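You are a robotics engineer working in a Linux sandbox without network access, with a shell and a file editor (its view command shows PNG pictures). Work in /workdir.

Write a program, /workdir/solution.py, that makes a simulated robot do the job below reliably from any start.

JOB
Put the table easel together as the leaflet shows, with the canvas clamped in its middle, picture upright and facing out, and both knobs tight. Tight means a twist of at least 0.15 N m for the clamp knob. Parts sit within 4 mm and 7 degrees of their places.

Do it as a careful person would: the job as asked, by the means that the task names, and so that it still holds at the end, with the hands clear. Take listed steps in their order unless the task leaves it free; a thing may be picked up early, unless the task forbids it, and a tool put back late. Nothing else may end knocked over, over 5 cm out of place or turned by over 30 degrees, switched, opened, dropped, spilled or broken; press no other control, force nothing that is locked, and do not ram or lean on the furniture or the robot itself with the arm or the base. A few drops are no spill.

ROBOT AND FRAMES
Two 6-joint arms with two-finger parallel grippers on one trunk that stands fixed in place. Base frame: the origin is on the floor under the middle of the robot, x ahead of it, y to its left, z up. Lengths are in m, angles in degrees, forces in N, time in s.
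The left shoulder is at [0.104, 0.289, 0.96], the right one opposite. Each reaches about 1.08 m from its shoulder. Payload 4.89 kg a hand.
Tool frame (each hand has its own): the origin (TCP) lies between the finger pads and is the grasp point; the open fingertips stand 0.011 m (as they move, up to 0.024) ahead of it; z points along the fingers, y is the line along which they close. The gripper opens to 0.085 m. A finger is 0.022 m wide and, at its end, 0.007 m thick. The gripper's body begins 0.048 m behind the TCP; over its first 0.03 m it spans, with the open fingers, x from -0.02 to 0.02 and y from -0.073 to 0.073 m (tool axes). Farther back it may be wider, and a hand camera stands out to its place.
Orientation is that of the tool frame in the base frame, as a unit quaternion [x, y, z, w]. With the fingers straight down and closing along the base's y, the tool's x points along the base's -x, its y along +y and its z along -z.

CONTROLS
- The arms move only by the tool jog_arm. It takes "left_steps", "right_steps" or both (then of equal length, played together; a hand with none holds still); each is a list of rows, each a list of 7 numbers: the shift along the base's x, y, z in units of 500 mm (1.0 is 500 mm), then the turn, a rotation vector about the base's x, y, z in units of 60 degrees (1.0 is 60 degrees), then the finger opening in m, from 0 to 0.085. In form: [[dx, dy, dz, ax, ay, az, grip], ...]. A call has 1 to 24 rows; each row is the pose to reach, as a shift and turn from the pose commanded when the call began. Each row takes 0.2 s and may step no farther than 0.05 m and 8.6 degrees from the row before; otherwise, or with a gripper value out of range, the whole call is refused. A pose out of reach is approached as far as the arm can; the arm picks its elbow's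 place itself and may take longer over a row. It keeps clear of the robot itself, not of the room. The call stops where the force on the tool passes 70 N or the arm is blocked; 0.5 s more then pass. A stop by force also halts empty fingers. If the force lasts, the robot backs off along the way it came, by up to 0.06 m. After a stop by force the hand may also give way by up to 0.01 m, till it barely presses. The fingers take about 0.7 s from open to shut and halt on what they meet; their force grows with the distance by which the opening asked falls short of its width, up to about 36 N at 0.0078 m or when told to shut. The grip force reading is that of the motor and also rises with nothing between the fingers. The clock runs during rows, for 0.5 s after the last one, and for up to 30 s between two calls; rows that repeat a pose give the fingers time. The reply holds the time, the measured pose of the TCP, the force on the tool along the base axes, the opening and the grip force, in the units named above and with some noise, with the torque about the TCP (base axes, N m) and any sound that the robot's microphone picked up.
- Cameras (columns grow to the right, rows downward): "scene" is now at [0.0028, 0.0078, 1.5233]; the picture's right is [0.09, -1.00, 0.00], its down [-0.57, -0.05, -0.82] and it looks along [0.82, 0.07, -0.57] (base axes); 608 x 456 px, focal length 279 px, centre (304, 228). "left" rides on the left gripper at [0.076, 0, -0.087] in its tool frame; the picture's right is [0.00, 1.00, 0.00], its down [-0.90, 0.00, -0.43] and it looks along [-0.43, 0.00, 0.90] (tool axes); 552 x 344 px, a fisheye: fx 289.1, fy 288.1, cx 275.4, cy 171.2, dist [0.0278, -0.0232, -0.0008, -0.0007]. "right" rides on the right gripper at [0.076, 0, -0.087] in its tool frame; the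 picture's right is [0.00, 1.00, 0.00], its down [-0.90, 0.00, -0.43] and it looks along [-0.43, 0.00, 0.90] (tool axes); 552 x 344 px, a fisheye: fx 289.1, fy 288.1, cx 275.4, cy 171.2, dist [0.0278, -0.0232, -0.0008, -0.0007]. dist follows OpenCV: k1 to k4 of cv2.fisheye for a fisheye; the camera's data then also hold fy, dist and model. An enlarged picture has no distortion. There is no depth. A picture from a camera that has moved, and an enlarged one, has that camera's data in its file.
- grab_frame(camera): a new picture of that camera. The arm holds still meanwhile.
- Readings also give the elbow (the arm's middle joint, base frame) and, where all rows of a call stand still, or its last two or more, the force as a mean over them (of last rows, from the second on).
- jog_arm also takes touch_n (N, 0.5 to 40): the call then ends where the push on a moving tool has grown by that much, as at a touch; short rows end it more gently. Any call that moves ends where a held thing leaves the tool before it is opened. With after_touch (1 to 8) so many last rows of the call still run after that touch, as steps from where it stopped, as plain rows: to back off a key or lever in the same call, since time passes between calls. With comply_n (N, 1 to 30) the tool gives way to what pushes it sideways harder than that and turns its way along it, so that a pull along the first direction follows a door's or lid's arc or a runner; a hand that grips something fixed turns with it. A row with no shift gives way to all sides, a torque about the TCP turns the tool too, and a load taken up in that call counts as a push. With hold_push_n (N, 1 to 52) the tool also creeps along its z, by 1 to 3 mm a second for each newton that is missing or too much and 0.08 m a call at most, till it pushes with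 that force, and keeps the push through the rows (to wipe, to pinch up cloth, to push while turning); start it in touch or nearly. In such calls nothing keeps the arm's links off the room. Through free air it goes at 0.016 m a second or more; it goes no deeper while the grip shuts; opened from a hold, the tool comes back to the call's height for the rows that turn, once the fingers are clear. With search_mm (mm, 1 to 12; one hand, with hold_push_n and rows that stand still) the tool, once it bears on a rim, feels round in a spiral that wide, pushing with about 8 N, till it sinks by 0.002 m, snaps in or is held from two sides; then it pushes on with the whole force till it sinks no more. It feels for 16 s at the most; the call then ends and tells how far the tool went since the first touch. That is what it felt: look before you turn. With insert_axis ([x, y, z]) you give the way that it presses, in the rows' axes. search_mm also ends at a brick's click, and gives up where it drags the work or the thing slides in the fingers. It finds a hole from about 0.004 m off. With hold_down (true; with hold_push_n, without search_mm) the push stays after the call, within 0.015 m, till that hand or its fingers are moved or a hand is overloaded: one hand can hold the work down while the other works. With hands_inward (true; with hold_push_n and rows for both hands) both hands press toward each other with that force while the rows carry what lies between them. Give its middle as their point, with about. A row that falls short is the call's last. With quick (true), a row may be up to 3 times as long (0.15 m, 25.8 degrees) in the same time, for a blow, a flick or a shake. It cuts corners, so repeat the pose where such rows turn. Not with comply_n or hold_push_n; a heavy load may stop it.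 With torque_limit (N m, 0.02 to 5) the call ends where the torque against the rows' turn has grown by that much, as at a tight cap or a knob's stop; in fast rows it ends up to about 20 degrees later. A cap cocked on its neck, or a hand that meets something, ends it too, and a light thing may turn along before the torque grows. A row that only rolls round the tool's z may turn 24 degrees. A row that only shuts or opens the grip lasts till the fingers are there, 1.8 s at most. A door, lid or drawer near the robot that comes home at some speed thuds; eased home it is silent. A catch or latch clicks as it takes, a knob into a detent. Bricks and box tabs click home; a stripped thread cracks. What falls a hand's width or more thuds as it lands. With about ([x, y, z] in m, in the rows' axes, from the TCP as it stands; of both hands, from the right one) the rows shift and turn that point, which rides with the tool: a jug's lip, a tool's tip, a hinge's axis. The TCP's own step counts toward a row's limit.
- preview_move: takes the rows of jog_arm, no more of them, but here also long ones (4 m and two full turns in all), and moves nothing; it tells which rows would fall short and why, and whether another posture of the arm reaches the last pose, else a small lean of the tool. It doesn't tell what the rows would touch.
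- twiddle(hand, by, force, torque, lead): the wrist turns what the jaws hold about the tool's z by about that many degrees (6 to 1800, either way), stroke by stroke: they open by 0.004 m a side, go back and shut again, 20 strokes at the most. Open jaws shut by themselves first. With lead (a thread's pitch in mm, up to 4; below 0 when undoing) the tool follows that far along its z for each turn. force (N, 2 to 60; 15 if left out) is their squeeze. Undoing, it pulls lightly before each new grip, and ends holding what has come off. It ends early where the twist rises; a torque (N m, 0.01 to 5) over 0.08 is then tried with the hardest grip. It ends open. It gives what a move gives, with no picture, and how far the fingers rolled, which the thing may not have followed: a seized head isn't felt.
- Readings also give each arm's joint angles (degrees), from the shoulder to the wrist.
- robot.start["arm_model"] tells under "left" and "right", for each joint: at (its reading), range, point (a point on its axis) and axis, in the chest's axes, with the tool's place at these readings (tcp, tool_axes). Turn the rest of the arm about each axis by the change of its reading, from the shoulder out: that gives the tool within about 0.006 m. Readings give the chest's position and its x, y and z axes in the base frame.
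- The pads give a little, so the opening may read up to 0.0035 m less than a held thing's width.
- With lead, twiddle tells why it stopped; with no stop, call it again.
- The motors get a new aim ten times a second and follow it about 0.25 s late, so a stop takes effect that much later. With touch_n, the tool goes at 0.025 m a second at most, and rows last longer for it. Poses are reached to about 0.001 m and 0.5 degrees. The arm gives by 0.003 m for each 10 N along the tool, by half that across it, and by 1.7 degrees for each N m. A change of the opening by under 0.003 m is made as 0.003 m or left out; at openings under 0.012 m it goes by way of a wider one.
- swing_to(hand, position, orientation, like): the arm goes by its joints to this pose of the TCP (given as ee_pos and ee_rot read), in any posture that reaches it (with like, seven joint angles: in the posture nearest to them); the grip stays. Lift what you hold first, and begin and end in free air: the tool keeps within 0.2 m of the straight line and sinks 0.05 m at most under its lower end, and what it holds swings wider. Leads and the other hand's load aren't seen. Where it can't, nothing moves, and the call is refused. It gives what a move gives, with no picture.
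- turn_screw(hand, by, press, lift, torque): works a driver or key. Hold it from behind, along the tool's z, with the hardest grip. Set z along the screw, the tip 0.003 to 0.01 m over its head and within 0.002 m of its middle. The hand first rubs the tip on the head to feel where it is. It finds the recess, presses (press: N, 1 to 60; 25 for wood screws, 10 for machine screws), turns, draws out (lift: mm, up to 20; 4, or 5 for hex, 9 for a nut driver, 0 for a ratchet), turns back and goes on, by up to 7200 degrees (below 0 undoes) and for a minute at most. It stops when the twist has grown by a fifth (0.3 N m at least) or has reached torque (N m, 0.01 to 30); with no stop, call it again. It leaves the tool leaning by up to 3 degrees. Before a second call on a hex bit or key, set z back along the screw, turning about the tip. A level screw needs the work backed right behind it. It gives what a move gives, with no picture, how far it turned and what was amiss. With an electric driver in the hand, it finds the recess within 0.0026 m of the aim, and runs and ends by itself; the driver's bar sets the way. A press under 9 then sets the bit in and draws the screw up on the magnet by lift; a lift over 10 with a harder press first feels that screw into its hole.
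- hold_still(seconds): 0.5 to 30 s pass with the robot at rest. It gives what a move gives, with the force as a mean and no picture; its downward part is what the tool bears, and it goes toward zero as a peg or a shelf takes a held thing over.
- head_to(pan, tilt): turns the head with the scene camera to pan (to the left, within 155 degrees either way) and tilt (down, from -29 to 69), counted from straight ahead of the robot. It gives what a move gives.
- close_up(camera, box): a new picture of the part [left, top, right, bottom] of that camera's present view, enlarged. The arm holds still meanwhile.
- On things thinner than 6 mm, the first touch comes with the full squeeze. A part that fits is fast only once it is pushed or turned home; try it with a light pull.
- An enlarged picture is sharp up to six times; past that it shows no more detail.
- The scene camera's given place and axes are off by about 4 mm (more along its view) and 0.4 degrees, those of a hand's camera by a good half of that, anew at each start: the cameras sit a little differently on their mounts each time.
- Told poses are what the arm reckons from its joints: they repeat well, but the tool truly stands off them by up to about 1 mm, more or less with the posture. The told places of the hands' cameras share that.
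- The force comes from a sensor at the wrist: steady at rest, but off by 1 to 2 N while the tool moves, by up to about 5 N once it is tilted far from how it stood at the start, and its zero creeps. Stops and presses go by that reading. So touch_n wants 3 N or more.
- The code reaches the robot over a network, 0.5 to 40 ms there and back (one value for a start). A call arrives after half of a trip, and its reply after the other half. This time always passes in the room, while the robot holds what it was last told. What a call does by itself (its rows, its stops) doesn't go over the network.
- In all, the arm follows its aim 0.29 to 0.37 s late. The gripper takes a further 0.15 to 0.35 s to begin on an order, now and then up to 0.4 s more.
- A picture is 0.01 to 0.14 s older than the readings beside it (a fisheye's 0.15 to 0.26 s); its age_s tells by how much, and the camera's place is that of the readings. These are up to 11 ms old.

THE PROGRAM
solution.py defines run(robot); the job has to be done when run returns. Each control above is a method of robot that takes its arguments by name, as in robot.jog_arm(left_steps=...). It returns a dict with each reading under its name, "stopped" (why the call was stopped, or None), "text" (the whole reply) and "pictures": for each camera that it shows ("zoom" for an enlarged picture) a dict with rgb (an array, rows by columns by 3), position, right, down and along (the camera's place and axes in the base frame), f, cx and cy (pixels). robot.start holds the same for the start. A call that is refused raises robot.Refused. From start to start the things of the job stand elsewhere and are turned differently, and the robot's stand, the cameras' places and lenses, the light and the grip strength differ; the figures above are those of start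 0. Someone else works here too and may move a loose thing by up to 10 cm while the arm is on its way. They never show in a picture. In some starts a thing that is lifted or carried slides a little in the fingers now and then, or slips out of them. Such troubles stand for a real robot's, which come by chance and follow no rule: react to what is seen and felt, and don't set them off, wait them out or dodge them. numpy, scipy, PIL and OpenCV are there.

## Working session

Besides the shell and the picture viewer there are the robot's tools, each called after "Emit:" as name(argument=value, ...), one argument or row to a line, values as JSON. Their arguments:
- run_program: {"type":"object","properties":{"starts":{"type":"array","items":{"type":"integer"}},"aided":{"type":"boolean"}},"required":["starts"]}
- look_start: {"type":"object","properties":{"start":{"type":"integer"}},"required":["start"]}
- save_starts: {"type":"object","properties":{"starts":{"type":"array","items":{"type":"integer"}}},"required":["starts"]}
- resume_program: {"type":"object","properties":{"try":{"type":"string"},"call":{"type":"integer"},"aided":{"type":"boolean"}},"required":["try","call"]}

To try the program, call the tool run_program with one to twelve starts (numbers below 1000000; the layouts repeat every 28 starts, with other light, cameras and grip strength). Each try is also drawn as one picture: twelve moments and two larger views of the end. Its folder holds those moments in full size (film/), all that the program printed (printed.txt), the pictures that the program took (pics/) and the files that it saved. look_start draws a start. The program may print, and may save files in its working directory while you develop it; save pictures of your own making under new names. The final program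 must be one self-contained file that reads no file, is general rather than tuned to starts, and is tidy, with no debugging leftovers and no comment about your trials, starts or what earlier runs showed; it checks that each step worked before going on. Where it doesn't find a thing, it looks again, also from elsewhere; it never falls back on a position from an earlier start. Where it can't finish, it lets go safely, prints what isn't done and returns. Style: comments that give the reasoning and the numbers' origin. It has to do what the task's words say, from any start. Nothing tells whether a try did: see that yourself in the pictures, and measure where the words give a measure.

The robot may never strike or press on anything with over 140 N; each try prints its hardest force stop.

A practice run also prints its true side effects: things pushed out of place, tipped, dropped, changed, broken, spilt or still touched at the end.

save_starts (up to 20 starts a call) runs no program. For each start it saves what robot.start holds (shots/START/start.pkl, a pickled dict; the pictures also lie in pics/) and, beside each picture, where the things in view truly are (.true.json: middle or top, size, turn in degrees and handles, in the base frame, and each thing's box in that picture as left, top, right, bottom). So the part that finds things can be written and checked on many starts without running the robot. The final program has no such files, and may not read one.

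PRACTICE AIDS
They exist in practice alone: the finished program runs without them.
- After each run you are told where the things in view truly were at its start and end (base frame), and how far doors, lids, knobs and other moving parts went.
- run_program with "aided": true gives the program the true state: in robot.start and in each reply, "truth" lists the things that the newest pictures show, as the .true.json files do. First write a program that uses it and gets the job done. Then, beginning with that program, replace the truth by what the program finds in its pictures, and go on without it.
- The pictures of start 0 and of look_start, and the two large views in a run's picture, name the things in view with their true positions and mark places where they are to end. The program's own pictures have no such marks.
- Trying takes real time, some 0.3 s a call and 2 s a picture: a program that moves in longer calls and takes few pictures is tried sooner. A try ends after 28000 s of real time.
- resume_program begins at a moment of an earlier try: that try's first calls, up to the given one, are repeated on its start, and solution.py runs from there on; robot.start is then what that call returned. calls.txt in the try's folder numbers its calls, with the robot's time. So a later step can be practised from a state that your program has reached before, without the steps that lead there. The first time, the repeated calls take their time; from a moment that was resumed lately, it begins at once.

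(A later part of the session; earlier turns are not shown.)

```bash
cd /workdir/dev; cat s8_easel.py; cat dbg.py t3.py t4.py mock.py m1.py
```

```text
# ---------------------------------------------------------------------------
# Putting the parts in their places
# ---------------------------------------------------------------------------

LET_GO = 8 * MM         # how much wider than a seated part the fingers open to leave it


class Seat:
    """Where a part belongs. It gets there along its own z axis, from above.

    place: gives the part's pose when it is home; mates: the things that it meets on its way;
    rim: how far above home (mm) it first can catch on them; looks: the heights at which it is
    lined up by sight; spots: the points of it (mm) that those pictures are to show, seen about
    along sight; slant: how far it keeps to the front for each mm above the rim; push: the force
    (N) that the easel bears on the way in.
    """

    def __init__(self, part, place, mates, grasps, rim, looks, spots, sight, push=8, slant=0,
                 offset=np.eye(4)):
        self.part, self.place, self.mates, self.grasps = part, place, mates, grasps
        self.rim, self.looks, self.spots, self.sight = rim, looks, np.array(spots) * MM, sight
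        self.push, self.slant, self.offset = push, slant, offset

    def at(self, height):
        return self.place() @ self.offset @ shift(-self.slant * max(0, height - self.rim - 3), 0, height)

    def height(self):
        """How far the part is above home, in mm."""
        return (inv(self.at(0)) @ self.part.place)[2, 3] / MM


def usable(rig, seat):
    """For each hand the grasps with which it can bring the part home and leave it."""
    solids, wanted = rig.solids(but=[seat.part]), {hand: [] for hand in SIDE}
    for hand, grasp, roll in itertools.product(SIDE, seat.grasps, (0, 180)):
        tool = grasp.tool @ turn(Z, roll)
        tools = np.array([seat.at(0) @ tool, seat.at(0) @ tool @ shift(z=-40),
                          seat.at(seat.rim) @ tool, seat.at(seat.looks[0] + 12) @ tool])
        joints = solve_arm(hand, tools)
        if np.isnan(joints).any():
            continue
        fingers = hand_balls(round(grasp.pinch.width + LET_GO, 3))
        finger_room = min(solids.clearance(placed_balls(T, fingers)) for T in tools)
        arm_room = min(solids.clearance(arm_at(hand, q)[1]) for q in joints)
        if finger_room > 0.5 * MM and arm_room > 2 * MM:
            cost = grasp.cost + strain(joints).max() + max(0, 1 - arm_room / (20 * MM))
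            wanted[hand] += [Grasp(grasp.pinch, twin @ tool, cost) for twin in seat.part.kind.twins]
    return {hand: sorted(grasps, key=lambda grasp: grasp.cost) for hand, grasps in wanted.items()}


def turn_to_suit(rig, seat):
    """Of the turns that leave the held part the same, takes the one its grasp was chosen for."""
    part = seat.part
    tools = [grasp.tool @ turn(Z, roll) for grasp in seat.grasps for roll in (0, 180)]
    tools = [tool for tool in tools if not np.isnan(solve_arm(part.hand, seat.at(0) @ tool)).any()]

    def miss(twin):
        return min(gap(twin @ part.grasp.tool, tool)[1] for tool in tools)
    part.grasp = part.grasp.turned(min(part.kind.twins, key=miss))
    part.place = rig.tool(part.hand) @ inv(part.grasp.tool)


def play_in_socket(upright):
    """An upright has a quarter of a millimetre of play each way in its 40 mm deep socket."""
    return Doubt([upright], 0.25, (0.4, 0.4, 0.8), upright.place @ shift(z=SOCKET_DEPTH / 2))


def look_at_joint(rig, seat):
    """Finds the held part and its mates in the same pictures, so that camera errors cancel."""
    part = seat.part
    points = np.vstack([cube(spot, 22) for height in (seat.rim, seat.height())
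                        for spot in apply(seat.at(height), seat.spots)])
    views = [rig.snap(camera, points) for camera in (OTHER[part.hand], part.hand, "scene")]
    doubts = [Doubt(views[:1], 1, 0.1), Doubt(views[1:2], 0.5, 0.1), Doubt(views[2:], 0.5, 0.05)]
    doubts += [play_in_socket(mate) for mate in seat.mates if mate.kind is UPRIGHT]
    if see_held(rig, part, views, seat.mates, doubts) < 0.5:
        raise Setback(f"the {part.kind.name} isn't seen in the fingers")


def carry(rig, part, place, pace=4, **options):
    """Moves a held part straight to a pose, allowing for how the tool stands off its aim."""
    return rig.line(part.hand, place @ inv(part.place) @ rig.aim[part.hand], pace, **options)


def line_up(rig, seat):
    part, hand = seat.part, seat.part.hand
    turn_to_suit(rig, seat)
    above = seat.at(seat.looks[0] + 12) @ part.grasp.tool
    make_way(rig, hand, above)
    rig.travel(hand, above)
    for height in seat.looks:
        if carry(rig, part, seat.at(height), touch_n=6):
            raise Setback(f"the {part.kind.name} met something on its way")
        if height == seat.looks[0]:
            spots = np.vstack([apply(seat.at(h), seat.spots) for h in (seat.rim + 1, height)])
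            home = solve_arm(hand, seat.at(0) @ part.grasp.tool)
            sight = np.array(seat.sight) * (1, SIDE[hand], 1)
            rig.watch(OTHER[hand], spots, sight, avoid=rig.body(hand, home))
        for _ in range(3):
            look_at_joint(rig, seat)
            distance, degrees = gap(part.place, seat.at(height))
            carry(rig, part, seat.at(height))
            if distance < 4 * MM and degrees < 3:
                break


def feel_in(rig, seat, force):
    """From the rim, lets the hand feel round for the way in."""
    hand = seat.part.hand
    rig.play(hand, [rig.aim[hand]] * 4, hold_push_n=force, search_mm=3,
             insert_axis=(-seat.at(0)[:3, 2]).tolist())
    rig.aim[hand] = rig.tool(hand)


def lower(rig, seat):
    part = seat.part
    carry(rig, part, seat.at(seat.rim + 3), 3, touch_n=4, rest=1)
    if slide(rig, seat, min(8, seat.height() - 1), 0.7, 3.5):
        if seat.push >= 8:
            feel_in(rig, seat, 8)
        if seat.height() > seat.rim - 3:
            raise Setback(f"the {part.kind.name} didn't go in")
    if seat.height() > 6:
        slide(rig, seat, seat.height() - 4, 5 if seat.push >= 8 else 1.5, seat.push)
    slide(rig, seat, seat.height() + 4, 0.7, min(5, seat.push))
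    if abs(seat.height()) > 3:
        raise Setback(f"the {part.kind.name} isn't home")


def slide(rig, seat, mm, pace, force):
    hand = seat.part.hand
    return rig.line(hand, moved(rig.aim[hand], -seat.at(0)[:3, 2] * mm * MM), pace, touch_n=force)


def let_go(rig, part):
    hand, part.hand = part.hand, None
    rig.set_fingers(hand, part.grasp.pinch.width + LET_GO)
    rig.glide(hand, rig.aim[hand] @ shift(z=-40), 8)


def put_in(rig, seat):
    fetch(rig, seat.part, usable(rig, seat))
    line_up(rig, seat)
    lower(rig, seat)
    let_go(rig, seat.part)
    seat.part.place, seat.part.fitted = seat.place(), True


def leaning(degrees, yaw=0):
    """The direction toward the easel's back, tipped down and then turned to the left."""
    return (turn(Z, yaw) @ turn(Y, degrees))[:3, 0]


def seats(rig):
    """The leaflet's steps 2 to 9. Its step 1, the base, lies ready between its cleats."""
    uprights, pegs, knobs = ([t for t in rig.things if t.kind is kind] for kind in (UPRIGHT, PEG, KNOB))
    base, ledge, canvas, clamp, rail, cup = (next(t for t in rig.things if t.kind is kind)
                                             for kind in (BASE, LEDGE, CANVAS, CLAMP, RAIL, CUP))
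    both = [(0, -SPAN, 0), (0, SPAN, 0)]

    def across(height):
        """Midway between the uprights, so high above their feet."""
        right, left = (upright.place @ shift(z=height) for upright in uprights)
        return frame((right + left)[:3, 3] / 2, (right + left)[:3, 2], (left - right)[:3, 3])

    def from_front(pinch, bite):
        """Grasps by a bar's thickness, in its middle."""
        spot = pinch.at[:3, 3] / MM - (pinch.size[0] / 2 / MM, 0, 0)
        return [grasp_at(pinch, spot, X, Z, bite)]

    for upright, y in zip(uprights, (-SPAN, SPAN)):
        yield Seat(upright, lambda y=y: base.place @ BLOCK @ shift(0, y, -SOCKET_DEPTH), [base],
                   [grasp_at(UPRIGHT.pinches[0], (0, 0, 115), leaning(lean), Y, 9, lean / 50)
                    for lean in (15, 25)],
                   SOCKET_DEPTH, [SOCKET_DEPTH + 13], [(0, 0, 0)], (0.6, 0.6, -0.55))
    for peg, upright in zip(pegs, uprights):
        yield Seat(peg, lambda upright=upright: upright.place @ shift(-7, 0, PEG_HOLE) @ ALONG_HOLE,
                   [upright, base],
                   [grasp_at(PEG.pinches[0], (0, 0, 12), leaning(90 + lean), Y, 5, lean / 50)
                    for lean in (15, 25, 35)],
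                   PEG_PIN, [PEG_PIN + 8], [(0, 0, -PEG_PIN), (0, 0, 0)], (0.45, 0.8, -0.4), push=3.5)
    ledge_height, from_side = PEG_HOLE + 7, (0.6, 0.75, -0.25)
    rim = UPRIGHT_LENGTH - ledge_height
    yield Seat(ledge, lambda: across(ledge_height), uprights, from_front(LEDGE.pinches[1], 16),
               rim, [rim + 36, rim + 11], both, from_side)
    # Beside an upright, 14 mm of the canvas are free for the fingers. Where the arms don't reach
    # that far back, the canvas is stood on the ledge more upright and settles back by itself.
    by_edge = [grasp_at(CANVAS.pinches[0], (0, 80 * side, z), leaning(lean, -90 * side), X, bite, cost)
               for side in (1, -1) for z, cost in ((65, 0), (40, 0.2))
               for lean, bite in ((20, 9), (35, 7), (50, 5))]
    for tilt in (0, 5, 10):
        seat = Seat(canvas, lambda: ledge.place @ shift(-15.3, 0, BAR), [ledge, *uprights], by_edge,
                    7, [7 + 15], [(0, -80, 0), (0, 80, 0), (0, 0, 60)], (0.9, 0.3, -0.4), slant=1,
                    offset=shift(-8) @ turn(Y, -tilt) @ shift(8))
        if any(grasp.cost < 0.6 for grasp in usable(rig, seat)["left"]):
            break
    yield seat
    clamp_height = ledge_height + BAR + CANVAS_HEIGHT
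    rim = UPRIGHT_LENGTH - clamp_height
    yield Seat(clamp, lambda: across(clamp_height), uprights, from_front(CLAMP.pinches[1], 8),
               rim, [rim + 36, rim + 11], both, from_side)
    rim = STUD_END - UPRIGHT_LENGTH
    yield Seat(rail, lambda: across(UPRIGHT_LENGTH), uprights, from_front(RAIL.pinches[1], 18),
               rim, [rim + 10], both, from_side)
    for knob, upright in zip(knobs, uprights):
        yield Seat(knob, lambda upright=upright: upright.place @ shift(z=UPRIGHT_LENGTH + RAIL_THICKNESS),
                   [upright, rail],
                   [grasp_at(KNOB.pinches[0], (0, 0, 15), leaning(lean), Y, 8, lean / 100)
                    .turned(turn(Z, yaw)) for lean in (8, 20, 35) for yaw in (0,)],
                   rim - RAIL_THICKNESS, [rim - RAIL_THICKNESS + 10], [(0, 0, 0)], (0.45, 0.85, 0))
    yield Seat(cup, lambda: base.place @ CUP_RECESS @ shift(z=-RECESS_DEPTH), [base],
               [grasp_at(CUP.pinches[0], (0, 0, 28), leaning(lean), Y, 8, (90 - lean) / 100)
                for lean in (90, 70, 50, 35)],
               RECESS_DEPTH, [RECESS_DEPTH + 12], [(0, 0, 0)], (0.5, 0.7, -0.5))
# ---- development only ----
import time as _time, pickle as _pickle
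from PIL import Image as _Image
np.set_printoptions(suppress=True, precision=2, linewidth=200)
_n=[0]; _rig=[None]; SAVE=True; TOFILE=__name__!='solution'
def log(*a):
    r=_rig[0]
    line=f"[{r.reading['time'] if r else 0:.0f}s c{getattr(r,'calls',0)}] "+' '.join(map(str,a))
    if TOFILE: open('log.txt','a').write(line+'\n')
    else: print(line,flush=True)
def rel(T,B=None):
    B=_rig[0].board.place if B is None else B
    D=inv(B)@T; return f"{(D[:3,3]*1000).round(2)} r{Rotation.from_matrix(D[:3,:3]).as_rotvec(degrees=True).round(2)}"
def overlay(view,things,world):
    im=np.ascontiguousarray((255*(view.rgb/255)**0.8).astype(np.uint8))
    for t in things:
        p,_=t.kind.shape.edges(apply(inv(t.place),view.place[:3,3])); p=apply(t.place,p)[::2]
        for u in view.project(p[view.shows(p,world)])[0]: im[int(round(u[1])),int(round(u[0]))]=(0,255,0) if not t.hand else (0,255,255)
    return im
_fit=fit
def fit(views,things,world,doubts):
    _fit(views,things,world,doubts)
    if SAVE:
        for v in views:
            if not hasattr(v,'tag'): v.tag='x'
            _Image.fromarray(overlay(v,things,world)).save(f'v{v.tag}.jpg',quality=92)
_snap=Rig.snap
def snap(self,camera,points):
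    v=_snap(self,camera,points); _n[0]+=1; v.tag=f'{_n[0]:03d}_{camera}_c{self.calls}'; return v
Rig.snap=snap
class _Robot:
    def __init__(s,robot,rig): s._r=robot; s._rig=rig; s.start=robot.start; s.Refused=robot.Refused
    def __getattr__(s,name):
        f=getattr(s._r,name)
        def g(**kw):
            t=_time.time(); r=f(**kw); s._rig.calls+=1; s._rig.spent[name]=s._rig.spent.get(name,0)+_time.time()-t
            if 'truth' in r:
                s._rig.truth=r['truth']; s._rig.truths.append(r['truth'])
            if r.get('stopped'): log('STOP',name,r['stopped'][:160])
            for k in r:
                if 'sound' in k or 'hear' in k: log('SOUND',k,r[k])
            return r
        return g
_init=Rig.__init__
def init(self,robot):
    self.calls=0; self.spent={}; self.truths=[]; self.truth=robot.start.get('truth',[]); _rig[0]=self; _init(self,_Robot(robot,self))
Rig.__init__=init
def save_state(rig,name='state.pkl'):
    st=dict(board=rig.board.place,correction=rig.correction,mount=rig.mount,head=rig.head,opening=rig.opening,aim=rig.aim,calls=rig.calls,
        lenses={c:{k:(v if k!='rgb' else np.zeros(v.shape,np.uint8)) for k,v in l.items()} for c,l in rig.lenses.items()},
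        things=[(t.kind.name,t.place,t.hand,None if not t.hand else (t.grasp.tool,t.kind.pinches.index(t.grasp.pinch)),t.fitted) for t in rig.things])
    _pickle.dump(st,open(name,'wb')); log('saved',name)
def load_state(robot,path):
    st=_pickle.load(open(path,'rb')); robot.start['pictures']=st['lenses']; rig=Rig(robot)
    for k in('correction','mount','head','opening','aim','calls'): setattr(rig,k,st[k])
    rig.board.place=st['board']; K={k.name:k for k in(BASE,UPRIGHT,PEG,LEDGE,CANVAS,CLAMP,RAIL,KNOB,CUP)}
    for n,p,h,g,f in st['things']:
        t=Thing(K[n],p); t.hand=h; t.fitted=f
        if h: t.grasp=Grasp(t.kind.pinches[g[1]],g[0])
        rig.things.append(t)
    return rig
def record(rig,name,views,extra=None):
    if not SAVE: return
    st=dict(reading={k:v for k,v in rig.reading.items() if k not in('pictures','truth')},board=rig.board.place,extra=extra,
        things=[(t.kind.name,t.place,t.hand,None if not t.hand else (t.grasp.tool,t.kind.pinches.index(t.grasp.pinch)),t.fitted) for t in rig.things],
        views=[dict({k:v for k,v in vars(w).items() if k not in('rgb','tones')},png=cv2.imencode('.png',w.rgb.astype(np.uint8))[1]) for w in views])
    _pickle.dump(st,open(f'r{views[0].tag[:3]}_{name}.pkl','wb'))
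def replay(path):
    import glob,os
    st=_pickle.load(open(path,'rb')); pics=sorted(glob.glob(os.path.dirname(path)+'/pics/*_zoom.png'))
    rig=Rig.__new__(Rig); _rig[0]=rig; rig.reading=st['reading']; rig.board=Thing(BOARD,st['board']); rig.room=Thing(ROOM); rig.things=[]
    K={k.name:k for k in(BASE,UPRIGHT,PEG,LEDGE,CANVAS,CLAMP,RAIL,KNOB,CUP)}
    for n,p,h,g,f in st['things']:
        t=Thing(K[n],p); t.hand=h; t.fitted=f
        if h: t.grasp=Grasp(t.kind.pinches[g[1]],g[0])
        rig.things.append(t)
    views=[]
    for d in st['views']:
        P=d['place']; v=View(d['camera'],dict(rgb=cv2.imdecode(d['png'],1),position=P[:3,3],right=P[:3,0],down=P[:3,1],along=P[:3,2],f=d['focal'],cx=d['centre'][0]+.5,cy=d['centre'][1]+.5),np.eye(4),d['robot_balls']); v.tag=d['tag']; views.append(v)
    return rig,views,st['extra']
_fit2=fit
def fit(views,things,world,doubts):
    if SAVE and hasattr(views[0],'tag') and not hasattr(views[0],'recorded'):
        views[0].recorded=True; record(_rig[0],things[0].kind.name.replace(' ','_'),views,[_rig[0].things.index(t) for t in things if t in _rig[0].things])
    _fit2(views,things,world,doubts)
def loose_from_truth(rig, truth):
    out={}
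    for t in truth:
        k={'canvas clamp':CLAMP,'clamp knob':KNOB,'rinsing cup':CUP}.get(t['name'])
        if k: out.setdefault(k,[]).append(t)
    return out
def wrap(name,after):
    f=globals()[name]
    def g(*a,**k):
        t=_time.process_time(); r=f(*a,**k); after(r,_time.process_time()-t,*a); return r
    globals()[name]=g
_cur=[None]
def where(seat):
    p=seat.part; h=p.hand; rig=_rig[0]
    return f"{rel(p.place,seat.place())} F{rig.force(h)@seat.place()[:3,:3] if h else ''} T{np.array(rig.reading[h+'_ft_torque'])@seat.place()[:3,:3] if h else ''}"
wrap('usable',lambda r,t,rig,seat:(_cur.__setitem__(0,seat),log('== usable',seat.part.kind.name,{h:[float(round(g.cost,2)) for g in r[h][::len(seat.part.kind.twins)]][:8] for h in r},f'{t:.1f}s')))
wrap('choose_pick',lambda r,t,rig,part,w:log('pick',r and (r[2],round(r[0].pinch.width,3),rel(r[0].tool,np.eye(4)),r[1],'skew',round(gap(r[0].tool,r[0].entry)[1]),'passes',len(r[3])),f'{t:.1f}s'))
wrap('take',lambda r,t,rig,hand,part,g:log('take',r,hand,rig.reading[hand+'_grip_width'],rig.reading[hand+'_grasp_force'],rel(part.grasp.tool,g.tool) if r else ''))
wrap('see_held',lambda r,t,rig,part,views,*a:log('see_held',round(r,2),[tuple(np.round(support([v],[part],rig.seen()),2).tolist()) for v in views],'grasp',rel(part.grasp.tool,np.eye(4))))
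wrap('see_lying',lambda r,t,rig,hand,part,*a:log('see_lying',r,rel(part.place)))
wrap('look_at_joint',lambda r,t,rig,seat:log('  joint',where(seat),[rel(m.place,rig.things[0].place@BLOCK) for m in seat.mates if m.kind is UPRIGHT]))
wrap('carry',lambda r,t,*a:log('  carry',where(_cur[0])))
wrap('slide',lambda r,t,*a:log('  slide',where(_cur[0])))
wrap('feel_in',lambda r,t,*a:log('  feel',where(_cur[0]),[l for l in _rig[0].reading['text'].split('\n') if not l.startswith(('left_','right_','chest','head','time'))]))
wrap('hand_over',lambda r,t,rig,part,g,place:log('handed to',part.hand,rel(place)))
_play=Rig.play
def play(self,hand,poses,**o):
    r=_play(self,hand,poses,**o)
    for l in self.reading['text'].split('\n'):
        if any(w in l for w in('leant','sound','heard','click','thud','crack','touch')) and 'first touch' not in l: log('NOTE',l)
    return r
Rig.play=play
def from_truth(name,centre,yaw,tilt):
    k={'canvas clamp':CLAMP,'clamp knob':KNOB,'rinsing cup':CUP}[name]
    return Thing(k,pose(centre)@turn(Z,yaw+90)@turn(Y,tilt)@pose(-k.middle))
def ft(rig,hand,R):
    return f"F{rig.force(hand)@R} T{np.round(np.array(rig.reading[hand+'_ft_torque'])@R,3).tolist()} w{rig.reading[hand+'_grip_width']}"
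def yaw_range(rig,hand,axis,tool,opening):
    solids=rig.solids(but=[t for t in rig.things if t.kind is KNOB and t.place is not None and gap(t.place,axis)[0]<0.04])
    ok={}
    for a in range(-120,121,5):
        Ts=np.array([axis@turn(Z,a)@shift(z=h)@tool for h in (0,15,25)]); q=solve_arm(hand,Ts)
        ok[a]=(not np.isnan(q).any()) and strain(q).max()<1.0 and solids.clearance(placed_balls(Ts[0],hand_balls(opening)))>0.5*MM and solids.clearance(arm_at(hand,q[0])[1])>10*MM
    return [a for a in ok if ok[a]]
def run(robot):
    t=_time.time(); rig=load_state(robot,'/workdir/runs/006_start18/state.pkl')
    rig.things+=[from_truth(*x) for x in [('canvas clamp',[0.85,-0.125,0.75],-138,9),('clamp knob',[0.823,-0.232,0.75],-15,0),('clamp knob',[0.96,-0.046,0.75],-110,0),('rinsing cup',[0.769,-0.291,0.763],63,0)]]
    def off(): return rel(rig.tool('left'),rig.aim['left'])
    if type(robot).__name__!='Mock':
      for k in range(5): rig.line('left',moved(rig.aim['left'],MM*Z),1); log('1mm',off())
      for k in range(3): rig.play('left',[rig.aim['left']]*2); log('0mm',off())
      for k in range(4): rig.line('left',moved(rig.aim['left'],0.3*MM*Z),1); log('.3mm',off())
      for k in range(4): rig.line('left',moved(rig.aim['left'],10*MM*Z),3); log('10mm',off())
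      for k in range(4): rig.line('left',moved(rig.aim['left'],-10*MM*Z),3,touch_n=5); log('10mm touch',off())
      for k in range(4): rig.line('left',moved(rig.aim['left'],3*MM*Z),0.7,touch_n=5); log('3mm touch',off())
    for i,seat in enumerate(seats(rig)):
        if seat.part.kind is KNOB: break
        if seat.part.kind in (UPRIGHT,RAIL): put_in(rig,seat); save_state(rig,f'state{i}.pkl')
    part=seat.part
    for g in seat.grasps:
        for roll in (0,180): log('range',roll,yaw_range(rig,'left',seat.at(0),g.tool@turn(Z,roll),0.036))
    g=seat.grasps[0]; rng=yaw_range(rig,'left',seat.at(0),g.tool,0.036); lo,hi=rng[0],rng[-1]
    for hi in range(hi,lo,-5):
        seat.grasps=[g.turned(turn(Z,hi))]
        w=usable(rig, seat); w['right']=[]; w['left']=[x for x in w['left'] if x.tool[2,0]<0]
        if w['left']: break
    fetch(rig, part, w)
    line_up(rig, seat); save_state(rig,f'over{i}.pkl')
    hand=part.hand; R=seat.at(0)[:3,:3]
    carry(rig,part,seat.at(17),2)
    for k in range(3): rig.reading=rig.robot.hold_still(seconds=1); log('rest',ft(rig,hand,R))
    for k in range(3): rig.play(hand,[rig.aim[hand]]*4); log('rows',ft(rig,hand,R))
    for k in range(9):
        if slide(rig,seat,2,0.5,3): break
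    look_at_joint(rig,seat)
    axis=seat.at(0)
    def spin(deg,dz=0,pace=8,**o):
        n=int(np.ceil(abs(deg)/pace)); A=rig.aim[hand]
        return rig.play(hand,[axis@turn(Z,deg*k/n)@shift(z=dz*k/n)@inv(axis)@A for k in [*range(1,n+1),n,n,n]],**o)
    def peek():
        pts=cube(apply(axis,(0,0,0.012)),30); views=[rig.snap(c,pts) for c in (OTHER[hand],hand)]
        fit(views,[part,*seat.mates],rig.seen(),[Doubt(views[:1],1,.1),Doubt(views[1:],1,.1),Doubt([part],(1,1,2),(1,1,.01),part.place)])
        log('peek',rel(part.place,axis),[np.round(support([v],[part],rig.seen()),2) for v in views])
    span=hi-lo
    for k in range(4):
        spin(-span/4,-span/4/360,4); log('spin',where(seat))
    look_at_joint(rig,seat)
    part.hand=None; rig.set_fingers(hand,0.036); log('open',ft(rig,hand,R)); peek()
    tight=False
    for s in range(70):
        h=max(0,(inv(axis)@part.place)[2,3]/MM)
        now=np.degrees(np.arctan2(*(inv(axis)@rig.aim[hand])[1::-1,2]))
        rig.play(hand,[axis@turn(Z,a)@shift(z=h)@g.tool for a in [*np.linspace(now,hi,int(abs(hi-now)/8)+2)[1:],hi,hi]])
        a=ft(rig,hand,R); rig.set_fingers(hand,0); b=ft(rig,hand,R)
        st=spin(-span,-span/360,8 if s%2 else 5,torque_limit=0.15); log('stroke',s,a,'|',b,'|',ft(rig,hand,R),rel(rig.tool(hand)@inv(g.tool),axis))
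        if st and h<1.5: tight=True; break
        rig.set_fingers(hand,0.036)
        if s<4 or s%3==0 or h<2.5: peek()
    if tight:
        for k in range(14):
            rig.reading=rig.robot.hold_still(seconds=1); log('tight',k,ft(rig,hand,R),rel(rig.tool(hand)@inv(g.tool),axis))
            spin(-2,0,1)
    rig.set_fingers(hand,0.036); log('open',ft(rig,hand,R)); peek()
    log(rig.spent,_time.time()-t,_time.process_time())
"""kinematic stand-in for the robot: plans only"""
import sys,pickle,json,time,numpy as np,traceback,importlib.util
def load(path='/workdir/solution.py'):
    spec=importlib.util.spec_from_file_location('solution',path); S=importlib.util.module_from_spec(spec); sys.modules['solution']=S; spec.loader.exec_module(S); return S
from scipy.spatial.transform import Rotation
class Mock:
    class Refused(Exception): pass
    def __init__(s,S,start):
        s.S=S; s.start=pickle.load(open(f'/workdir/shots/{start}/start.pkl','rb')); s.r={k:v for k,v in s.start.items() if k not in('pictures',)}
        s.T={h:S.pose(s.r[h+'_ee_pos'],Rotation.from_quat(s.r[h+'_ee_rot']).as_matrix()) for h in S.SIDE}; s.w={h:0.0 for h in S.SIDE}; s.rig=None; s.worst=(1,None); s.r['text']=''
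    def jog_arm(s,left_steps=None,right_steps=None,**o):
        S=s.S; r=dict(s.r); r['stopped']=None
        for h,rows in(('left',left_steps),('right',right_steps)):
            if rows is None: continue
            assert 1<=len(rows)<=24
            T0=s.T[h]; P=T0
            for row in rows:
                T=S.pose(T0[:3,3]+np.array(row[:3])*0.5,Rotation.from_rotvec(np.array(row[3:6])*60,degrees=True).as_matrix()@T0[:3,:3])
                d,a=S.gap(P,T)
                if d>0.05 or a>8.6: raise s.Refused(f'row {d} {a}')
                q=S.solve_arm(h,T)
                if np.isnan(q).any(): S.log('MOCK out of range',h,S.rel(T))
                else:
                    r[h+'_joint angles']=np.insert(q,2,0).tolist()
                    if s.rig and s.rig.board.place is not None:
                        links=S.arm_at(h,q)[1]; c=min(s.rig.solids().clearance(links),S.ball_clearance(np.vstack([links,S.placed_balls(T,S.hand_balls(s.rig.width(h)))]),s.rig.body(S.OTHER[h],load=False)))
                        if c<0: S.log('MOCK clash',h,round(c*1000,1))
                P=T; r['time']+=max(0.2,d/0.025 if 'touch_n' in o else 0)
            s.T[h]=T; r[h+'_ee_pos']=T[:3,3].tolist(); r[h+'_ee_rot']=Rotation.from_matrix(T[:3,:3]).as_quat().tolist()
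            r[h+'_grip_width']=rows[-1][6] if rows[-1][6]>0 else s.w[h]
        r['time']+=0.5; s.r=r; return r
    def hold_still(s,seconds): return s.r
    def head_to(s,**k): return s.r
def setup(S,start):
    m=Mock(S,start); rig=S.Rig(m); m.rig=rig
    tr=json.load(open(f'/workdir/shots/{start}/pics/000_scene.true.json'))
    return m,rig,tr
def stub(S,m):
    class V: place=np.eye(4)
    def snap(self,camera,points):
        v=S.View.__new__(S.View); v.place=np.eye(4); return v
    S.Rig.snap=snap; S.fit=lambda *a:None; S.support=lambda *a:(1.0,100)
    if not hasattr(S,'_take0'): S._take0=S.take
    def take(rig,hand,part,grasp):
        m.w[hand]=grasp.pinch.width; return S._take0(rig,hand,part,grasp)
    S.take=take
    if not hasattr(S,'_slide0'): S._slide0=S.slide
    S.slide=lambda rig,seat,mm,*a: S._slide0(rig,seat,min(mm,seat.height()),*a)
from mock import *
S=load(); L=json.load(open('layouts.json')); S.SAVE=False
quiet='-v' not in sys.argv
first=int(([a[2:] for a in sys.argv if a.startswith('-f')]+[0])[0])
for start in [int(a) for a in sys.argv[1:] if a[0]!='-']:
    m,rig,_=setup(S,start); stub(S,m); t=time.process_time()
    lg=S.log
    if quiet: S.log=lambda *a: lg(*a) if 'MOCK' in str(a[0]) else None
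    for hand in S.SIDE: rig.glide(hand, S.frame((0.47, S.SIDE[hand] * 0.5, 1.08), -S.Z, S.Y), 42)
    B=S.pose((*L[str(start)]['board'],.742)); rig.board.place=B; rig.things=[S.Thing(k,B@at) for k,at in S.PRESENTED]
    loose=[S.from_truth(*x) for x in L[str(start)]['loose']]
    for k,n,spots in((S.CLAMP,1,[S.shift(-30,-230,7)]),(S.KNOB,2,[S.shift(-120,-150),S.shift(140,-170)]),(S.CUP,1,[S.shift(-120,-380)])):
        have=[t for t in loose if t.kind is k]; rig.things+=(have+[S.Thing(k,B@s) for s in spots])[:n]
    try:
        for i,seat in enumerate(S.seats(rig)):
            if i<first: seat.part.place=seat.place(); seat.part.fitted=True; continue
            t1=time.process_time(); S.put_in(rig,seat)
            if time.process_time()-t1>20: lg('slow',seat.part.kind.name,time.process_time()-t1)
        lg('OK',start,f'cpu {time.process_time()-t:.0f}')
    except Exception as e:
        lg('FAIL',start,seat.part.kind.name,repr(e)); 
        if not quiet or not isinstance(e,S.Setback): traceback.print_exc()
    S.log=lg
```

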